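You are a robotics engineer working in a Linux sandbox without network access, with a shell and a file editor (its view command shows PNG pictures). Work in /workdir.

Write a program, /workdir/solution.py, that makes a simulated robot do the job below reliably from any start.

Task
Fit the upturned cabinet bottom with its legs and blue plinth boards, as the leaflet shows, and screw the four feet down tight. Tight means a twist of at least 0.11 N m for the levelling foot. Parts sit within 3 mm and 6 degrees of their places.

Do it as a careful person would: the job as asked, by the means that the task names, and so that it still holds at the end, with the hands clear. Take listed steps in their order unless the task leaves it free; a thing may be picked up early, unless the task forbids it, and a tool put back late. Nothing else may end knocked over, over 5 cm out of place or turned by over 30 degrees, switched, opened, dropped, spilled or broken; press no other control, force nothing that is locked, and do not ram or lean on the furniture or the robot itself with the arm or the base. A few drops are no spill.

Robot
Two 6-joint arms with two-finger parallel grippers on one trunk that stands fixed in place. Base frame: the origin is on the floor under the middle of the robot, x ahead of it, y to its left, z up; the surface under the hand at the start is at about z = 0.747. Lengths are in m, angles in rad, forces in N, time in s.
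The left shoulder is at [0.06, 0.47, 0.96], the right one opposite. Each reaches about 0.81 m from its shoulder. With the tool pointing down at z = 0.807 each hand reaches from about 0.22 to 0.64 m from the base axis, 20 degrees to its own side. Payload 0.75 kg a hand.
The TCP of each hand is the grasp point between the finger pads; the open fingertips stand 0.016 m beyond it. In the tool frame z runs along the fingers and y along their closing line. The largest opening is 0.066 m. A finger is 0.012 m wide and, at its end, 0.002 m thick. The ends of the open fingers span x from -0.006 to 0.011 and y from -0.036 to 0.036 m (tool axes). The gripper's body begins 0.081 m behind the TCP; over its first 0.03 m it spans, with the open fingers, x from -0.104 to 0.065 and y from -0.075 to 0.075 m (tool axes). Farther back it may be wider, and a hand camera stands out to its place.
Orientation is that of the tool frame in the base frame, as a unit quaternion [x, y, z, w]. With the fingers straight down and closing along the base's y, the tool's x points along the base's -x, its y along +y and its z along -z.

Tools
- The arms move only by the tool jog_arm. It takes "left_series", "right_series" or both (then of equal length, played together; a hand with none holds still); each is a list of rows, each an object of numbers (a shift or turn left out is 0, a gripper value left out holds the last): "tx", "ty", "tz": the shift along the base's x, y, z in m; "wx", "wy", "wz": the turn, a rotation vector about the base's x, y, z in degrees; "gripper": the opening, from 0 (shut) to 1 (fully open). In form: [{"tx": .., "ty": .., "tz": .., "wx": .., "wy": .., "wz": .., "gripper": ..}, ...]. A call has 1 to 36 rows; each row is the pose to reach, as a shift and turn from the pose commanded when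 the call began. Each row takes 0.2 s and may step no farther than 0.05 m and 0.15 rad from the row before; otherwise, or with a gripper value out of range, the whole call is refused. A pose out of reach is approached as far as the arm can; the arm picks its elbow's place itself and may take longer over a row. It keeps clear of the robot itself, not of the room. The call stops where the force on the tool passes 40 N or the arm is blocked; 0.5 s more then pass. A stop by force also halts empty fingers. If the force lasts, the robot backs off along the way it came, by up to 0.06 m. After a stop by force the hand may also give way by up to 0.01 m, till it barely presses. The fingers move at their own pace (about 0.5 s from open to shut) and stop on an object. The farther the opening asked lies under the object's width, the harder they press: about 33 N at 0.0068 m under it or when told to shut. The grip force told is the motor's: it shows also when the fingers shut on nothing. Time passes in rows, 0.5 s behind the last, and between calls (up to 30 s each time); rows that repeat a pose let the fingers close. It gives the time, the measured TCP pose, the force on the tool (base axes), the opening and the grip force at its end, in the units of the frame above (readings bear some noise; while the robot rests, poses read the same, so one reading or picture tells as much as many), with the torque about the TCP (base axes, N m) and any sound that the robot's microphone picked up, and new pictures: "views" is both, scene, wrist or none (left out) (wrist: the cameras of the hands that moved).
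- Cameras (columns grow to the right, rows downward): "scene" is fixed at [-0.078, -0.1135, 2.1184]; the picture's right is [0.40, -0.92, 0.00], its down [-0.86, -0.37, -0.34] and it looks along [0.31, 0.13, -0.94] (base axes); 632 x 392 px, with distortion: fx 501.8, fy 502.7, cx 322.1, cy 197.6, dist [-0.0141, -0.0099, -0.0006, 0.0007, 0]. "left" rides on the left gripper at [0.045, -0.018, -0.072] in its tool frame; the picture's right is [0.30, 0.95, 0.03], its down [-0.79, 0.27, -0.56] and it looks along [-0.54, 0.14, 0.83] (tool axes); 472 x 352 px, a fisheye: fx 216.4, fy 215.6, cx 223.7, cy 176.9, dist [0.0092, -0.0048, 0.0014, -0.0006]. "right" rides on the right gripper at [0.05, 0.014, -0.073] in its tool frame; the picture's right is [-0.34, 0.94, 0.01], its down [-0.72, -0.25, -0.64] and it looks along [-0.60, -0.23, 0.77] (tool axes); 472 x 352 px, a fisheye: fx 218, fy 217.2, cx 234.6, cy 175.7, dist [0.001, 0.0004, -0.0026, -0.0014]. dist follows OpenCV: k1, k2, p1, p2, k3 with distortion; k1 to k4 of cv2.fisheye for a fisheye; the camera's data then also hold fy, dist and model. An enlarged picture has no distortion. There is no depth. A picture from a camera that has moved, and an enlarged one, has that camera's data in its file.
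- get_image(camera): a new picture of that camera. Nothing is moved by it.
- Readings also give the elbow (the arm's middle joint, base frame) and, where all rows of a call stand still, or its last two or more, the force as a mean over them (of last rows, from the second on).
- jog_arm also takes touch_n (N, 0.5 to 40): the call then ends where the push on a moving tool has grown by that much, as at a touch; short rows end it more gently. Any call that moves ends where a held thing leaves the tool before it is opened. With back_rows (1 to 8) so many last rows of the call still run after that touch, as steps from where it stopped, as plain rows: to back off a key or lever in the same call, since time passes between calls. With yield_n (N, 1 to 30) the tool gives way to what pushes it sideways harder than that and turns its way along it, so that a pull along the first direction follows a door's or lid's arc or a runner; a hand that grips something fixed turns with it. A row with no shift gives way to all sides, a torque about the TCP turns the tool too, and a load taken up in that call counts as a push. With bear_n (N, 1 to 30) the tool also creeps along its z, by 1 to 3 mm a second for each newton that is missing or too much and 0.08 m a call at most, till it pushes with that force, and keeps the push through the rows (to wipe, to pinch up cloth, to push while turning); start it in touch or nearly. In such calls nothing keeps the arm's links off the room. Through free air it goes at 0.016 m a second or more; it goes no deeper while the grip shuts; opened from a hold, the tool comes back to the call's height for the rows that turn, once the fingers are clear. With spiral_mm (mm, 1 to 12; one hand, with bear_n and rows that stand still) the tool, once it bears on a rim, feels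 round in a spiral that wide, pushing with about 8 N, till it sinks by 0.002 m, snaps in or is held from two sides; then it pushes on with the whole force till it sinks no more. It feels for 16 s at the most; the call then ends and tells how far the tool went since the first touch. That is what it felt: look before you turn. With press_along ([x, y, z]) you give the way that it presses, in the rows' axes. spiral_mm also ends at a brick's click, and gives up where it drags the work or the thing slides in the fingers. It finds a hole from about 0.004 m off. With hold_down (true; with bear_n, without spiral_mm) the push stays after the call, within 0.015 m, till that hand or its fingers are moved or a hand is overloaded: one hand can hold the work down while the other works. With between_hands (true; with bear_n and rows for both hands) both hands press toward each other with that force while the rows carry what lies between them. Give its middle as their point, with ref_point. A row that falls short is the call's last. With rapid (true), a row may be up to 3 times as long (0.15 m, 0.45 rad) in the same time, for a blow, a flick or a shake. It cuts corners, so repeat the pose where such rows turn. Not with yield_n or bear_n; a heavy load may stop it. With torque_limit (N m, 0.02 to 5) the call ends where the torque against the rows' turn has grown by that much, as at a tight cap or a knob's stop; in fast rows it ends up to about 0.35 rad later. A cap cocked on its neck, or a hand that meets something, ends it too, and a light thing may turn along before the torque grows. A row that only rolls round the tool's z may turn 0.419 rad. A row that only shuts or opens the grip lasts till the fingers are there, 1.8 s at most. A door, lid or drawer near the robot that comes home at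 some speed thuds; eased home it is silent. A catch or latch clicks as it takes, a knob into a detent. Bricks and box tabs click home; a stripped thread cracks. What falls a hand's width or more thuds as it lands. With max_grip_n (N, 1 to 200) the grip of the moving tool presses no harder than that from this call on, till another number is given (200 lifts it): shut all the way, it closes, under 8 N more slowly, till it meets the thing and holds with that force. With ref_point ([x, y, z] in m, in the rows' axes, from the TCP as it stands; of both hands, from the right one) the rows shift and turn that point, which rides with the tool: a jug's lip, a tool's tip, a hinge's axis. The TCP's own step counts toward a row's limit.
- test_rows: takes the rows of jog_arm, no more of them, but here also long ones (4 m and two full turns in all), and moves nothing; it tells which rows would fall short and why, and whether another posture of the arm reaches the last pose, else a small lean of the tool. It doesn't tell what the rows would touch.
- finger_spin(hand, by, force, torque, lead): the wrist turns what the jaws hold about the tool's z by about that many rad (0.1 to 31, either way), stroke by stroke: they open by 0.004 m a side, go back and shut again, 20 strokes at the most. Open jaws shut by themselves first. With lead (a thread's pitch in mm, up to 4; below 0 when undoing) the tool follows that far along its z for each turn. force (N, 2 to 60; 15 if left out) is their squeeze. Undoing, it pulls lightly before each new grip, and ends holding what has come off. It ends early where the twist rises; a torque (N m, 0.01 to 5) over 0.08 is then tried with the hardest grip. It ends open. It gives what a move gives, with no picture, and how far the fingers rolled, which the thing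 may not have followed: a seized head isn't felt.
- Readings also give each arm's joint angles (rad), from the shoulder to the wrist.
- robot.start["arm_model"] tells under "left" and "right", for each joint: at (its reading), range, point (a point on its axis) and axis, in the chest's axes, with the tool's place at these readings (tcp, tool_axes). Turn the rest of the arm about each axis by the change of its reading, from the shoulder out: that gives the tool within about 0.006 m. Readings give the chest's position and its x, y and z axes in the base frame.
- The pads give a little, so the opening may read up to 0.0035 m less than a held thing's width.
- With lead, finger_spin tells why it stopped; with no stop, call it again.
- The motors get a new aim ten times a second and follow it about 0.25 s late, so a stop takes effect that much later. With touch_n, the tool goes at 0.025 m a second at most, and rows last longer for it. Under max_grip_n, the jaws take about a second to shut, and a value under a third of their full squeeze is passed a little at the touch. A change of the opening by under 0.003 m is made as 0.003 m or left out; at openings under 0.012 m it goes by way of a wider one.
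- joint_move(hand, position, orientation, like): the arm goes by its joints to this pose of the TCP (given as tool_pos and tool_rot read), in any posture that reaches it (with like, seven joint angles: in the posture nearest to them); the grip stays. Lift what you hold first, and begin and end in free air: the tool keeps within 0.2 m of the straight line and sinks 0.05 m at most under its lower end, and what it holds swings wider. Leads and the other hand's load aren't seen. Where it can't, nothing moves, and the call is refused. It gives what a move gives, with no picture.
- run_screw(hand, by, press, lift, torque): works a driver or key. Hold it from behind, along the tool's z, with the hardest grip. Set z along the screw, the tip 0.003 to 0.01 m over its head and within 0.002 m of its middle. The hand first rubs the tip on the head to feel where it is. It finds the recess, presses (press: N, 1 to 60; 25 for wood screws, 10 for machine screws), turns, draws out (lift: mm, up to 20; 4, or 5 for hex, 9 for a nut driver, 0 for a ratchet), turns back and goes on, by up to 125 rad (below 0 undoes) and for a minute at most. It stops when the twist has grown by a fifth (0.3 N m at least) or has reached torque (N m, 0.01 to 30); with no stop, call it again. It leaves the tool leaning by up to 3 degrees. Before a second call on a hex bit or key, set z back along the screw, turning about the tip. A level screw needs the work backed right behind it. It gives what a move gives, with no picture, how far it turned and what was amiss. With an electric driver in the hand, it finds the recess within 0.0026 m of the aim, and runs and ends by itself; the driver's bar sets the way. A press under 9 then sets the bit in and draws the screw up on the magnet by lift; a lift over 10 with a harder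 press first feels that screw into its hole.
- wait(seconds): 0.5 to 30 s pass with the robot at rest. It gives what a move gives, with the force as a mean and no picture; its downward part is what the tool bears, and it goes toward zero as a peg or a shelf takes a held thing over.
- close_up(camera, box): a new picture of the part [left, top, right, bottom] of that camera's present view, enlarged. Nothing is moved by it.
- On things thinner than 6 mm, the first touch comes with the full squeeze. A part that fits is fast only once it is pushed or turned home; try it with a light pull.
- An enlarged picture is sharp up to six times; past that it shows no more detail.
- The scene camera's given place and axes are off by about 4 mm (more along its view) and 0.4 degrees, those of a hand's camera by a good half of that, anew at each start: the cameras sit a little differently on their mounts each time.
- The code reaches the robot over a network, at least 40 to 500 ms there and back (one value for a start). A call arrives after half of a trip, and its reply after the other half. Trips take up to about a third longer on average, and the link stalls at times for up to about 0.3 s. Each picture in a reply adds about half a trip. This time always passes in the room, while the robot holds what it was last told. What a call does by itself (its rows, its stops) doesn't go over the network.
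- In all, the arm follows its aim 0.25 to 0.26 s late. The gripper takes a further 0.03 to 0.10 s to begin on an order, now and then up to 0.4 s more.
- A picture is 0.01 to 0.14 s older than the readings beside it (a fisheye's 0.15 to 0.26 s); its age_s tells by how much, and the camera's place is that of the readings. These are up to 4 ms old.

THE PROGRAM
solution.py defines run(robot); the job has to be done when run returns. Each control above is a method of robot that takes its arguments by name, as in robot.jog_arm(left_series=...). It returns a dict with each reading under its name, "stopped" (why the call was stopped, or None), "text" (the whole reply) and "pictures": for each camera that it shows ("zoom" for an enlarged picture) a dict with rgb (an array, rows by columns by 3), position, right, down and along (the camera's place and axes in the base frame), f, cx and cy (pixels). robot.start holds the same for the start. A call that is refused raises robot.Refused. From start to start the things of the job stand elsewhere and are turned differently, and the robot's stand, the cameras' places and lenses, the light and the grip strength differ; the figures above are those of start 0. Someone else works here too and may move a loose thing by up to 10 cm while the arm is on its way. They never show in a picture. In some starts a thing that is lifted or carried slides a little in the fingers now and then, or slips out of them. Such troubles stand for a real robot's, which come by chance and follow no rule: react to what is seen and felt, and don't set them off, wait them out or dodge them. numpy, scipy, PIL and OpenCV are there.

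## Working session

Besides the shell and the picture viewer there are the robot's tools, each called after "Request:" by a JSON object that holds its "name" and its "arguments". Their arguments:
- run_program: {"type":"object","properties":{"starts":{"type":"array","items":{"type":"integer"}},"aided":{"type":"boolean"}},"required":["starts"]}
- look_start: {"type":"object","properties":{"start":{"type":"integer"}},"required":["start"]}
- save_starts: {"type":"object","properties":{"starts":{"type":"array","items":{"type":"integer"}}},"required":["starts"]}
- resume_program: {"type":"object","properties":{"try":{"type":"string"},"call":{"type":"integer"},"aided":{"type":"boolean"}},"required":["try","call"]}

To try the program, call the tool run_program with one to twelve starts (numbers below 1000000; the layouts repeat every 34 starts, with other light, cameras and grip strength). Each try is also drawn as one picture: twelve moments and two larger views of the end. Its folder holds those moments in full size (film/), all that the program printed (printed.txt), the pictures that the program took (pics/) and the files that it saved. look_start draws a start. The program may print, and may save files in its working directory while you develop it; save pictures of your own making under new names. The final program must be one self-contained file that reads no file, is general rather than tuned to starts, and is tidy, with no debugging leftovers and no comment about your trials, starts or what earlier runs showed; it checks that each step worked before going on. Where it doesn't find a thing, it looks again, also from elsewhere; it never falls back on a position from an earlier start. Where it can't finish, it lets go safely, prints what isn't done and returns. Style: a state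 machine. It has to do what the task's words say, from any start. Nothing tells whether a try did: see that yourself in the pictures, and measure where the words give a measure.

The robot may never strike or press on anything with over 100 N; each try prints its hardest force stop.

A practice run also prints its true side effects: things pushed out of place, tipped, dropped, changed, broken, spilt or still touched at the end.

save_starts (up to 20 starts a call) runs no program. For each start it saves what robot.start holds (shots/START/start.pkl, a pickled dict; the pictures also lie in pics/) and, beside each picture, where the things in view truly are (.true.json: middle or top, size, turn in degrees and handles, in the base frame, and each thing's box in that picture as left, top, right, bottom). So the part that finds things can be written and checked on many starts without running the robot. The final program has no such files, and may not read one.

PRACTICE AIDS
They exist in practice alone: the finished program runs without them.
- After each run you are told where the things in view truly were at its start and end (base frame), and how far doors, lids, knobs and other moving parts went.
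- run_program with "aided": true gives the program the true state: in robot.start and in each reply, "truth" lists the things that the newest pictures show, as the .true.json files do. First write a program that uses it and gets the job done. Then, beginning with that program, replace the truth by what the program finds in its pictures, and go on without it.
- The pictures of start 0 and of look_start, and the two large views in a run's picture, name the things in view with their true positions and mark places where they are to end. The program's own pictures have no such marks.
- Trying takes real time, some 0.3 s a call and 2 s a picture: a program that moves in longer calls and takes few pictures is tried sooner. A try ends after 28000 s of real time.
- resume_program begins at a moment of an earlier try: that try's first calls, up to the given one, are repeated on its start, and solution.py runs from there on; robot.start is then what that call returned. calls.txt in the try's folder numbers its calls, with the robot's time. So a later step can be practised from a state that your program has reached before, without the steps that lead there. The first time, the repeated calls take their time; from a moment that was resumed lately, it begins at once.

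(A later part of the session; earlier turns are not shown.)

```bash
cd /workdir && cat runs/020_start0/printed.txt | cut -c1-260; cat runs/021_start0/printed.txt | cut -c1-220; cat tmp/pl2.py
```

```text
leg socket [74.8 37.6 3.6] None; square leg [74.7 38.6 34.6] None; leg socket [75.0 -37.3 3.6] None; square leg [75.1 -38.3 34.6] None; leg socket [-74.0 -37.5 3.6] None; square leg [-74.3 38.5 34.6] None; leg socket [-74.1 37.5 3.6] None; square leg [-73.8 -3
{'name': 'levelling foot', 'centre': [0.264, -0.175, 0.776], 'size': [0.043, 0.043, 0.026], 'yaw': -137.0, 'tilt': 0, 'foot_top_z': [0.763, 0.789]}
stroke 335 [[-0.65  0.61  0.83 -0.02  1.37 -2.84]
 [-0.65  0.61  0.84 -0.02  1.36  2.91]]
hover #545 F [2.0 -1.4 2.5] M [0.03 0.07 0.09] w41.0 [-1.3 -0.4 18.2 0.2 -0.0 -0.2]  leg [490.0 137.0 813.0] {'yaw': 171.0, 'tilt': 0, 'foot_top_z': [0.778, 0.847]} | foot [487.0 137.0 864.0] {'yaw': -61.0, 'tilt': 1, 'foot_top_z': [0.851, 0.877]}
pressed 9.4 #550 F [6.9 -4.1 10.3] M [0.14 0.14 0.09] w41.0 [0.8 -1.1 9.2 -0.2 -0.0 -0.0]  leg [490.0 136.0 812.0] {'yaw': 171.0, 'tilt': 1, 'foot_top_z': [0.778, 0.847]} | foot [489.0 136.0 855.0] {'yaw': -61.0, 'tilt': 1, 'foot_top_z': [0.842, 0.868]}
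turn 40 #552 F [-9.7 6.1 3.3] M [-0.15  0.04  0.14] w41.0 [1.3 -0.7 9.6 0.1 0.6 -39.7]  leg [490.0 137.0 813.0] {'yaw': 170.0, 'tilt': 0, 'foot_top_z': [0.778, 0.847]} | foot [489.0 136.0 855.0] {'yaw': -101.0, 'tilt': 0, 'foot_top_z': [0.842, 0.868]}
turn 80 #554 F [-6.7 5.0 3.9] M [-0.11  0.11  0.13] w41.0 [0.5 -0.5 9.2 0.4 0.3 -79.9]  leg [489.0 137.0 813.0] {'yaw': 170.0, 'tilt': 1, 'foot_top_z': [0.778, 0.847]} | foot [489.0 136.0 855.0] {'yaw': -141.0, 'tilt': 1, 'foot_top_z': [0.842, 0.868]}
turn 120 #556 F [0.6 1.2 5.3] M [0.16 0.26 0.06] w41.0 [2.2 -0.7 9.1 1.1 -0.1 -119.7]  leg [490.0 136.0 813.0] {'yaw': 170.0, 'tilt': 1, 'foot_top_z': [0.778, 0.848]} | foot [490.0 136.0 855.0] {'yaw': 179.0, 'tilt': 1, 'foot_top_z': [0.841, 0.868]}
turn 160 #558 F [7.4 -7.1 6.1] M [0.06 0.1  0.1 ] w41.0 [1.4 -1.0 8.6 1.5 -0.4 -160.0]  leg [490.0 136.0 813.0] {'yaw': 169.0, 'tilt': 1, 'foot_top_z': [0.778, 0.848]} | foot [490.0 136.0 854.0] {'yaw': 138.0, 'tilt': 1, 'foot_top_z': [0.841, 0.867]}
turn 200 #560 F [7.5 -6.0 4.7] M [0.12 0.07 0.09] w41.0 [0.9 -1.5 8.4 -1.1 0.6 160.1]  leg [489.0 136.0 813.0] {'yaw': 170.0, 'tilt': 1, 'foot_top_z': [0.778, 0.848]} | foot [489.0 136.0 854.0] {'yaw': 99.0, 'tilt': 1, 'foot_top_z': [0.84, 0.867]}
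turn 240 #562 F [3.4 -3.4 2.9] M [0.03 0.02 0.08] w41.0 [0.2 -1.1 8.1 -0.9 1.0 120.3]  leg [489.0 136.0 813.0] {'yaw': 170.0, 'tilt': 1, 'foot_top_z': [0.778, 0.848]} | foot [489.0 136.0 854.0] {'yaw': 59.0, 'tilt': 1, 'foot_top_z': [0.84, 0.867]}
turn 280 #564 F [7.8 -6.7 4.2] M [0.17 0.15 0.08] w41.0 [-0.0 -0.1 7.8 -0.7 0.9 80.4]  leg [489.0 137.0 813.0] {'yaw': 170.0, 'tilt': 1, 'foot_top_z': [0.778, 0.848]} | foot [488.0 137.0 853.0] {'yaw': 19.0, 'tilt': 1, 'foot_top_z': [0.84, 0.867]}
turn 320 #566 F [-7.9 5.6 5.4] M [ 0.   -0.07  0.08] w41.0 [0.1 0.5 7.2 -0.3 0.7 40.4]  leg [489.0 137.0 813.0] {'yaw': 169.0, 'tilt': 1, 'foot_top_z': [0.778, 0.848]} | foot [488.0 137.0 853.0] {'yaw': -21.0, 'tilt': 1, 'foot_top_z': [0.839, 0.866]}
turn 330 #568 F [-7.6 5.5 2.8] M [-0.11 -0.06  0.09] w41.0 [0.1 0.2 7.2 -0.3 0.4 30.5]  leg [489.0 137.0 813.0] {'yaw': 169.0, 'tilt': 1, 'foot_top_z': [0.778, 0.848]} | foot [489.0 137.0 853.0] {'yaw': -31.0, 'tilt': 1, 'foot_top_z': [0.84, 0.866]}
12 done {'start_thread': 1} real 82
above #575 F [0.2 -0.8 1.8] M [-0.05  0.08  0.09] w58.0   leg [489.0 137.0 813.0] {'yaw': 169.0, 'tilt': 0, 'foot_top_z': [0.778, 0.847]} | foot [489.0 137.0 853.0] {'yaw': -31.0, 'tilt': 0, 'foot_top_z': [0.84, 0.866]}
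  seen [1.4 -0.7 8.2 -0.0 0.4 30.2] expected 7.3
gripped [-1.5 0.9 -1.5 0.3 0.5 0.1] #578 F [-3.3 2.5 1.7] M [0.05 0.1  0.08] w40.7 z874.7 q6 -2.904 
wound #580 F [0.2 -1.0 -0.9] M [-0.14 -0.06  0.09] w40.7 z872.1 q6 2.850 
above #587 F [1.6 -1.1 2.1] M [0.   0.06 0.06] w57.6   leg [489.0 137.0 813.0] {'yaw': 169.0, 'tilt': 0, 'foot_top_z': [0.778, 0.847]} | foot [489.0 137.0 850.0] {'yaw': 0.0, 'tilt': 0, 'foot_top_z': [0.837, 0.863]}
  seen [1.6 -0.3 6.0 0.0 0.5 35.0] expected 6.0
gripped [-0.4 1.3 -2.1 0.3 0.2 -0.1] #590 F [-0.8 0.1 2.2] M [ 0.05  0.09 -0.07] w40.7 z871.9 q6 -2.901 
wound #592 F [-5.9 3.0 -2.4] M [-0.13 -0.07  0.11] w40.7 z869.6 q6 2.852 
above #599 F [-0.9 -0.4 2.1] M [-0.04  0.01  0.04] w58.0   leg [489.0 137.0 813.0] {'yaw': 170.0, 'tilt': 0, 'foot_top_z': [0.778, 0.847]} | foot [489.0 137.0 847.0] {'yaw': 32.0, 'tilt': 0, 'foot_top_z': [0.835, 0.86]}
  seen [1.6 -0.2 3.2 0.1 0.4 41.4] expected 3.9
gripped [-0.4 -0.3 -0.0 0.1 0.1 0.0] #602 F [-1.4 0.3 2.9] M [-0.09  0.05  0.05] w41.0 z871.2 q6 -2.904 
turn 15 #603 F [-1.2 -0.2 5.2] M [ 0.04 -0.03  0.08] w41.0 z871.0 q6 -2.646 
turn 30 #604 F [2.1 -2.1 7.0] M [0.06 0.24 0.11] w41.0 z870.9 q6 -2.389 
turn 45 #605 F [-3.2 1.2 4.2] M [-0.01  0.09  0.11] w41.0 z870.8 q6 -2.120 
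turn 60 #606 F [-9.5 5.6 2.3] M [-0.15 -0.02  0.08] w41.0 z870.7 q6 -1.855 
turn 75 #607 F [-2.8 0.9 5.2] M [0.15 0.16 0.12] w41.0 z870.6 q6 -1.599 
turn 90 #608 F [-9.7 7.1 4.2] M [-0.01  0.01  0.24] w41.0 z870.5 q6 -1.341 
turn 105 #609 F [-10.1 6.9 3.5] M [-0.04 -0.04  0.37] w41.0 z870.4 q6 -1.084 
tight #610 F [-10.1 6.9 3.5] M [-0.04 -0.04  0.37] w41.0   leg [490.0 137.0 813.0] {'yaw': 167.0, 'tilt': 0, 'foot_top_z': [0.778, 0.847]} | foot [490.0 137.0 847.0] {'yaw': -73.0, 'tilt': 0, 'foot_top_z': [0.834, 0.859]
turn 120 #611 F [-9.2 5.3 2.9] M [-0.13 -0.09  0.24] w40.3 z870.3 q6 -0.821 
turn 135 #612 F [6.0 -3.5 5.5] M [0.1  0.16 0.74] w40.7 z869.7 q6 -0.571 
tight #613 F [6.0 -3.5 5.5] M [0.1  0.16 0.74] w40.7   leg [490.0 137.0 813.0] {'yaw': 165.0, 'tilt': 0, 'foot_top_z': [0.778, 0.847]} | foot [489.0 137.0 847.0] {'yaw': -74.0, 'tilt': 0, 'foot_top_z': [0.834, 0.859]}
turn 150 #614 F [-5.5 4.7 2.3] M [-0.14 -0.03  0.31] w40.3 z869.5 q6 -0.297 
tight #615 F [-5.5 4.7 2.3] M [-0.14 -0.03  0.31] w40.3   leg [489.0 137.0 813.0] {'yaw': 167.0, 'tilt': 0, 'foot_top_z': [0.778, 0.847]} | foot [489.0 137.0 847.0] {'yaw': -73.0, 'tilt': 0, 'foot_top_z': [0.834, 0.859]}
turn 165 #616 F [-3.8 2.2 3.0] M [-0.05 -0.09  0.74] w40.7 z869.6 q6 -0.053 
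tight #617 F [-3.8 2.2 3.0] M [-0.05 -0.09  0.74] w40.7   leg [490.0 137.0 813.0] {'yaw': 165.0, 'tilt': 1, 'foot_top_z': [0.778, 0.848]} | foot [490.0 136.0 847.0] {'yaw': -74.0, 'tilt': 1, 'foot_top_z': [0.833, 0.86]}
turn 180 #618 F [-4.8 3.9 2.1] M [-0.09 -0.01  0.28] w40.3 z869.6 q6 0.224 
turn 195 #619 F [3.5 -2.7 6.6] M [-0.07  0.07  0.77] w40.7 z869.2 q6 0.473 
tight #620 F [3.5 -2.7 6.6] M [-0.07  0.07  0.77] w40.7   leg [490.0 137.0 813.0] {'yaw': 165.0, 'tilt': 0, 'foot_top_z': [0.778, 0.847]} | foot [490.0 137.0 847.0] {'yaw': -74.0, 'tilt': 0, 'foot_top_z': [0.833, 0.86]}
turn 210 #621 F [-0.1 0.1 2.5] M [-0.05  0.02  0.27] w40.3 z869.0 q6 0.754 
turn 225 #622 F [2.7 -3.2 4.4] M [-0.05  0.01  0.92] w40.7 z867.9 q6 0.992 
tight #623 F [2.7 -3.2 4.4] M [-0.05  0.01  0.92] w40.7   leg [490.0 137.0 813.0] {'yaw': 165.0, 'tilt': 0, 'foot_top_z': [0.778, 0.847]} | foot [490.0 137.0 846.0] {'yaw': -75.0, 'tilt': 0, 'foot_top_z': [0.834, 0.859]}
turn 240 #624 F [-0.4 0.9 3.3] M [-0.09  0.03  0.48] w40.3 z867.9 q6 1.270 
tight #625 F [-0.4 0.9 3.3] M [-0.09  0.03  0.48] w40.3   leg [490.0 137.0 813.0] {'yaw': 166.0, 'tilt': 0, 'foot_top_z': [0.778, 0.847]} | foot [490.0 137.0 847.0] {'yaw': -74.0, 'tilt': 0, 'foot_top_z': [0.834, 0.86]}
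turn 255 #626 F [2.0 -1.9 5.8] M [-0.09 -0.06  0.92] w40.7 z867.1 q6 1.516 
tight #627 F [2.0 -1.9 5.8] M [-0.09 -0.06  0.92] w40.7   leg [490.0 137.0 813.0] {'yaw': 165.0, 'tilt': 0, 'foot_top_z': [0.778, 0.847]} | foot [490.0 137.0 846.0] {'yaw': -75.0, 'tilt': 0, 'foot_top_z': [0.834, 0.859]}
turn 270 #628 F [0.8 -1.1 2.2] M [-0.05 -0.03  0.45] w40.3 z867.1 q6 1.793 
tight #629 F [0.8 -1.1 2.2] M [-0.05 -0.03  0.45] w40.3   leg [490.0 137.0 813.0] {'yaw': 165.0, 'tilt': 0, 'foot_top_z': [0.778, 0.848]} | foot [490.0 137.0 847.0] {'yaw': -74.0, 'tilt': 0, 'foot_top_z': [0.834, 0.86]}
turn 285 #630 F [8.2 -5.3 5.8] M [0.15 0.07 0.91] w40.7 z866.6 q6 2.043 
tight #631 F [8.2 -5.3 5.8] M [0.15 0.07 0.91] w40.7   leg [490.0 137.0 813.0] {'yaw': 165.0, 'tilt': 0, 'foot_top_z': [0.778, 0.847]} | foot [490.0 137.0 847.0] {'yaw': -75.0, 'tilt': 0, 'foot_top_z': [0.834, 0.86]}
turn 300 #632 F [0.1 0.0 2.7] M [-0.01  0.03  0.5 ] w40.3 z866.6 q6 2.318 
tight #633 F [0.1 0.0 2.7] M [-0.01  0.03  0.5 ] w40.3   leg [490.0 137.0 813.0] {'yaw': 165.0, 'tilt': 0, 'foot_top_z': [0.778, 0.847]} | foot [490.0 137.0 847.0] {'yaw': -74.0, 'tilt': 0, 'foot_top_z': [0.834, 0.86]}
turn 315 #634 F [1.9 -2.5 2.8] M [0.02 0.11 1.16] w40.3 z866.4 q6 2.557 
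tight #635 F [1.9 -2.5 2.8] M [0.02 0.11 1.16] w40.3   leg [489.0 137.0 813.0] {'yaw': 164.0, 'tilt': 0, 'foot_top_z': [0.778, 0.847]} | foot [489.0 137.0 847.0] {'yaw': -75.0, 'tilt': 0, 'foot_top_z': [0.834, 0.859]}
turn 330 #636 F [3.4 -3.3 5.1] M [-0.12 -0.06  0.72] w40.0 z866.7 q6 2.835 
tight #637 F [3.4 -3.3 5.1] M [-0.12 -0.06  0.72] w40.0   leg [488.0 138.0 813.0] {'yaw': 165.0, 'tilt': 3, 'foot_top_z': [0.778, 0.848]} | foot [486.0 139.0 847.0] {'yaw': -74.0, 'tilt': 3, 'foot_top_z': [0.833, 0.861]}
above #643 F [2.2 -2.1 1.7] M [0.03 0.12 0.06] w58.0   leg [489.0 137.0 813.0] {'yaw': 170.0, 'tilt': 0, 'foot_top_z': [0.778, 0.847]} | foot [489.0 137.0 847.0] {'yaw': -69.0, 'tilt': 0, 'foot_top_z': [0.834, 0.86]}
  seen [1.3 -0.2 2.2 0.0 0.3 43.7] expected 1.1
gripped [-1.4 1.2 -2.1 0.4 0.3 -0.3] #646 F [-4.7 1.6 1.3] M [0.05 0.03 0.07] w40.0 z868.1 q6 -2.899 
turn 15 #647 F [-10.9 5.8 3.1] M [-0.06  0.    0.88] w40.7 z868.0 q6 -2.672 
tight #648 F [-10.9 5.8 3.1] M [-0.06  0.    0.88] w40.7   leg [490.0 137.0 813.0] {'yaw': 165.0, 'tilt': 0, 'foot_top_z': [0.778, 0.848]} | foot [490.0 137.0 847.0] {'yaw': -75.0, 'tilt': 0, 'foot_top_z': [0.834, 0.86]}
turn 30 #649 F [-0.1 -0.3 0.3] M [-0.13 -0.03  0.48] w40.3 z867.9 q6 -2.392 
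tight #650 F [-0.1 -0.3 0.3] M [-0.13 -0.03  0.48] w40.3   leg [489.0 137.0 813.0] {'yaw': 165.0, 'tilt': 0, 'foot_top_z': [0.778, 0.847]} | foot [489.0 137.0 847.0] {'yaw': -74.0, 'tilt': 0, 'foot_top_z': [0.834, 0.86]}
turn 45 #651 F [-1.3 -1.0 0.3] M [0.05 0.02 0.91] w40.7 z867.8 q6 -2.149 
tight #652 F [-1.3 -1.0 0.3] M [0.05 0.02 0.91] w40.7   leg [490.0 137.0 813.0] {'yaw': 165.0, 'tilt': 0, 'foot_top_z': [0.778, 0.847]} | foot [490.0 137.0 847.0] {'yaw': -75.0, 'tilt': 0, 'foot_top_z': [0.834, 0.86]}
turn 60 #653 F [-9.9 7.6 2.7] M [-0.02 -0.08  0.42] w40.3 z867.6 q6 -1.868 
tight #654 F [-9.9 7.6 2.7] M [-0.02 -0.08  0.42] w40.3   leg [489.0 137.0 813.0] {'yaw': 165.0, 'tilt': 0, 'foot_top_z': [0.778, 0.847]} | foot [490.0 137.0 847.0] {'yaw': -74.0, 'tilt': 0, 'foot_top_z': [0.834, 0.86]}
turn 75 #655 F [-6.8 4.4 1.1] M [-0.03 -0.03  0.93] w40.7 z867.3 q6 -1.627 
tight #656 F [-6.8 4.4 1.1] M [-0.03 -0.03  0.93] w40.7   leg [489.0 137.0 813.0] {'yaw': 164.0, 'tilt': 0, 'foot_top_z': [0.778, 0.847]} | foot [490.0 137.0 847.0] {'yaw': -75.0, 'tilt': 0, 'foot_top_z': [0.834, 0.86]}
turn 90 #657 F [-4.4 4.7 2.0] M [0.   0.02 0.51] w40.3 z867.1 q6 -1.350 
tight #658 F [-4.4 4.7 2.0] M [0.   0.02 0.51] w40.3   leg [489.0 137.0 813.0] {'yaw': 165.0, 'tilt': 0, 'foot_top_z': [0.778, 0.847]} | foot [489.0 137.0 847.0] {'yaw': -74.0, 'tilt': 0, 'foot_top_z': [0.834, 0.86]}
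turn 105 #659 F [-0.4 -0.2 1.9] M [0.07 0.04 0.93] w40.7 z867.0 q6 -1.104 
tight #660 F [-0.4 -0.2 1.9] M [0.07 0.04 0.93] w40.7   leg [489.0 137.0 813.0] {'yaw': 164.0, 'tilt': 0, 'foot_top_z': [0.778, 0.847]} | foot [489.0 137.0 847.0] {'yaw': -75.0, 'tilt': 0, 'foot_top_z': [0.834, 0.859]}
turn 120 #661 F [-2.4 1.1 3.8] M [0.07 0.12 0.43] w40.3 z866.7 q6 -0.819 
tight #662 F [-2.4 1.1 3.8] M [0.07 0.12 0.43] w40.3   leg [489.0 137.0 813.0] {'yaw': 166.0, 'tilt': 0, 'foot_top_z': [0.778, 0.847]} | foot [489.0 137.0 847.0] {'yaw': -74.0, 'tilt': 0, 'foot_top_z': [0.834, 0.859]}
turn 135 #663 F [-2.0 -0.2 1.9] M [-0.08 -0.07  0.94] w40.7 z866.2 q6 -0.581 
tight #664 F [-2.0 -0.2 1.9] M [-0.08 -0.07  0.94] w40.7   leg [489.0 137.0 813.0] {'yaw': 164.0, 'tilt': 0, 'foot_top_z': [0.778, 0.847]} | foot [490.0 137.0 847.0] {'yaw': -75.0, 'tilt': 0, 'foot_top_z': [0.834, 0.859]
turn 150 #665 F [-4.0 2.3 0.4] M [-0.03  0.1   0.54] w40.7 z866.4 q6 -0.305 
tight #666 F [-4.0 2.3 0.4] M [-0.03  0.1   0.54] w40.7   leg [489.0 137.0 813.0] {'yaw': 165.0, 'tilt': 0, 'foot_top_z': [0.778, 0.847]} | foot [489.0 137.0 847.0] {'yaw': -74.0, 'tilt': 0, 'foot_top_z': [0.834, 0.86]}
turn 165 #667 F [-4.2 2.6 2.0] M [-0.02 -0.06  1.01] w40.3 z866.2 q6 -0.061 
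tight #668 F [-4.2 2.6 2.0] M [-0.02 -0.06  1.01] w40.3   leg [490.0 137.0 813.0] {'yaw': 164.0, 'tilt': 0, 'foot_top_z': [0.778, 0.848]} | foot [490.0 137.0 847.0] {'yaw': -75.0, 'tilt': 0, 'foot_top_z': [0.834, 0.86]}
turn 180 #669 F [-6.5 4.1 1.5] M [-0.01 -0.09  0.48] w40.7 z866.1 q6 0.224 
tight #670 F [-6.5 4.1 1.5] M [-0.01 -0.09  0.48] w40.7   leg [489.0 137.0 813.0] {'yaw': 165.0, 'tilt': 0, 'foot_top_z': [0.778, 0.847]} | foot [489.0 137.0 847.0] {'yaw': -74.0, 'tilt': 0, 'foot_top_z': [0.834, 0.86]}
turn 195 #671 F [-4.7 2.9 1.2] M [0.03 0.02 0.97] w40.7 z866.2 q6 0.471 
tight #672 F [-4.7 2.9 1.2] M [0.03 0.02 0.97] w40.7   leg [489.0 137.0 813.0] {'yaw': 164.0, 'tilt': 0, 'foot_top_z': [0.778, 0.847]} | foot [490.0 137.0 847.0] {'yaw': -75.0, 'tilt': 0, 'foot_top_z': [0.834, 0.86]}
turn 210 #673 F [0.4 -0.6 2.8] M [-0.16 -0.01  0.49] w40.3 z866.1 q6 0.744 
tight #674 F [0.4 -0.6 2.8] M [-0.16 -0.01  0.49] w40.3   leg [489.0 137.0 813.0] {'yaw': 165.0, 'tilt': 0, 'foot_top_z': [0.778, 0.847]} | foot [490.0 137.0 847.0] {'yaw': -74.0, 'tilt': 0, 'foot_top_z': [0.834, 0.86]}
turn 225 #675 F [3.9 -5.0 5.0] M [0.08 0.06 0.91] w40.7 z865.2 q6 0.995 
tight #676 F [3.9 -5.0 5.0] M [0.08 0.06 0.91] w40.7   leg [489.0 137.0 813.0] {'yaw': 164.0, 'tilt': 0, 'foot_top_z': [0.778, 0.847]} | foot [490.0 137.0 846.0] {'yaw': -75.0, 'tilt': 0, 'foot_top_z': [0.834, 0.859]}
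turn 240 #677 F [6.7 -5.1 7.4] M [0.1  0.29 0.43] w40.3 z864.9 q6 1.270 
tight #678 F [6.7 -5.1 7.4] M [0.1  0.29 0.43] w40.3   leg [489.0 137.0 813.0] {'yaw': 165.0, 'tilt': 0, 'foot_top_z': [0.778, 0.847]} | foot [489.0 137.0 846.0] {'yaw': -74.0, 'tilt': 0, 'foot_top_z': [0.834, 0.859]}
turn 255 #679 F [0.1 -1.4 4.7] M [ 0.03 -0.04  0.96] w40.7 z864.5 q6 1.513 
tight #680 F [0.1 -1.4 4.7] M [ 0.03 -0.04  0.96] w40.7   leg [490.0 137.0 813.0] {'yaw': 164.0, 'tilt': 0, 'foot_top_z': [0.778, 0.847]} | foot [490.0 137.0 847.0] {'yaw': -75.0, 'tilt': 0, 'foot_top_z': [0.833, 0.86]}
turn 270 #681 F [1.0 0.6 2.2] M [-0.07 -0.13  0.46] w40.3 z864.5 q6 1.795 
tight #682 F [1.0 0.6 2.2] M [-0.07 -0.13  0.46] w40.3   leg [489.0 137.0 813.0] {'yaw': 165.0, 'tilt': 0, 'foot_top_z': [0.778, 0.847]} | foot [489.0 137.0 847.0] {'yaw': -74.0, 'tilt': 0, 'foot_top_z': [0.834, 0.859]}
turn 285 #683 F [4.1 -3.9 -0.2] M [-0.12 -0.02  1.  ] w40.7 z864.4 q6 2.040 
tight #684 F [4.1 -3.9 -0.2] M [-0.12 -0.02  1.  ] w40.7   leg [489.0 137.0 813.0] {'yaw': 164.0, 'tilt': 0, 'foot_top_z': [0.778, 0.847]} | foot [489.0 137.0 847.0] {'yaw': -75.0, 'tilt': 0, 'foot_top_z': [0.834, 0.86]}
turn 300 #685 F [12.7 -9.4 0.5] M [ 0.14 -0.04  0.7 ] w39.6 z865.5 q6 2.309 
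tight #686 F [12.7 -9.4 0.5] M [ 0.14 -0.04  0.7 ] w39.6   leg [488.0 138.0 813.0] {'yaw': 165.0, 'tilt': 3, 'foot_top_z': [0.778, 0.849]} | foot [486.0 138.0 847.0] {'yaw': -74.0, 'tilt': 3, 'foot_top_z': [0.833, 0.861]
turn 315 #687 F [7.8 -5.2 1.5] M [-0.08 -0.09  0.35] w35.3 z867.3 q6 2.585 
tight #688 F [7.8 -5.2 1.5] M [-0.08 -0.09  0.35] w35.3   leg [484.0 139.0 815.0] {'yaw': 169.0, 'tilt': 8, 'foot_top_z': [0.778, 0.851]} | foot [480.0 141.0 848.0] {'yaw': -71.0, 'tilt': 8, 'foot_top_z': [0.831, 0.865]}
turn 330 #689 F [-0.7 0.0 0.5] M [0.05 0.01 0.05] w0.0 z868.8 q6 2.859 stopped in row 3 (left hand): the held thing left the tool; the commanded pose is now the measured one
12 done {'start_thread': 1} real 403
import sys; sys.path.insert(0,'/workdir')
import os,glob; os.chdir('/workdir/tmp')
from dev import *
cv2.setNumThreads(1)
for d in sorted(glob.glob('/workdir/runs/01[789]_*/job.pkl'))[int(sys.argv[1])::int(sys.argv[2])]:
    j=load(d)
    if not j.sightings: continue
    kit=Kit(); kit.settle(j.kit.P,j.kit.k); j.kit=kit; j.surveys=9; j.arm=j.arms['left']; j.arm.clock=0
    c=d.replace('job','loose')
    if os.path.exists(c): kit.loose=load(c)
    else: j.scan(j.views); pickle.dump(kit.loose,open(c,'wb'))
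    t0=time.time(); line=''
    for s in kit.slots:
        st=j.choose()
        if st.__name__=='approach':
            m=j.move; lean=lambda T:np.arccos(min(1,-(T@m.grasp)[2,2]))/DEG
            line+=' %s%s%.1f%s'%(s.kind[:2],m.arm.side[0].upper(),m.cost,'' if m.final else '*'); kit.loose.remove(j.part)
        else: line+=' %s-NONE(%d)'%(s.kind,sum(p.kind==s.kind for p in kit.loose))
        s.done=True
    print(d[23:25],'%.0fs'%(time.time()-t0),line,flush=True)
```

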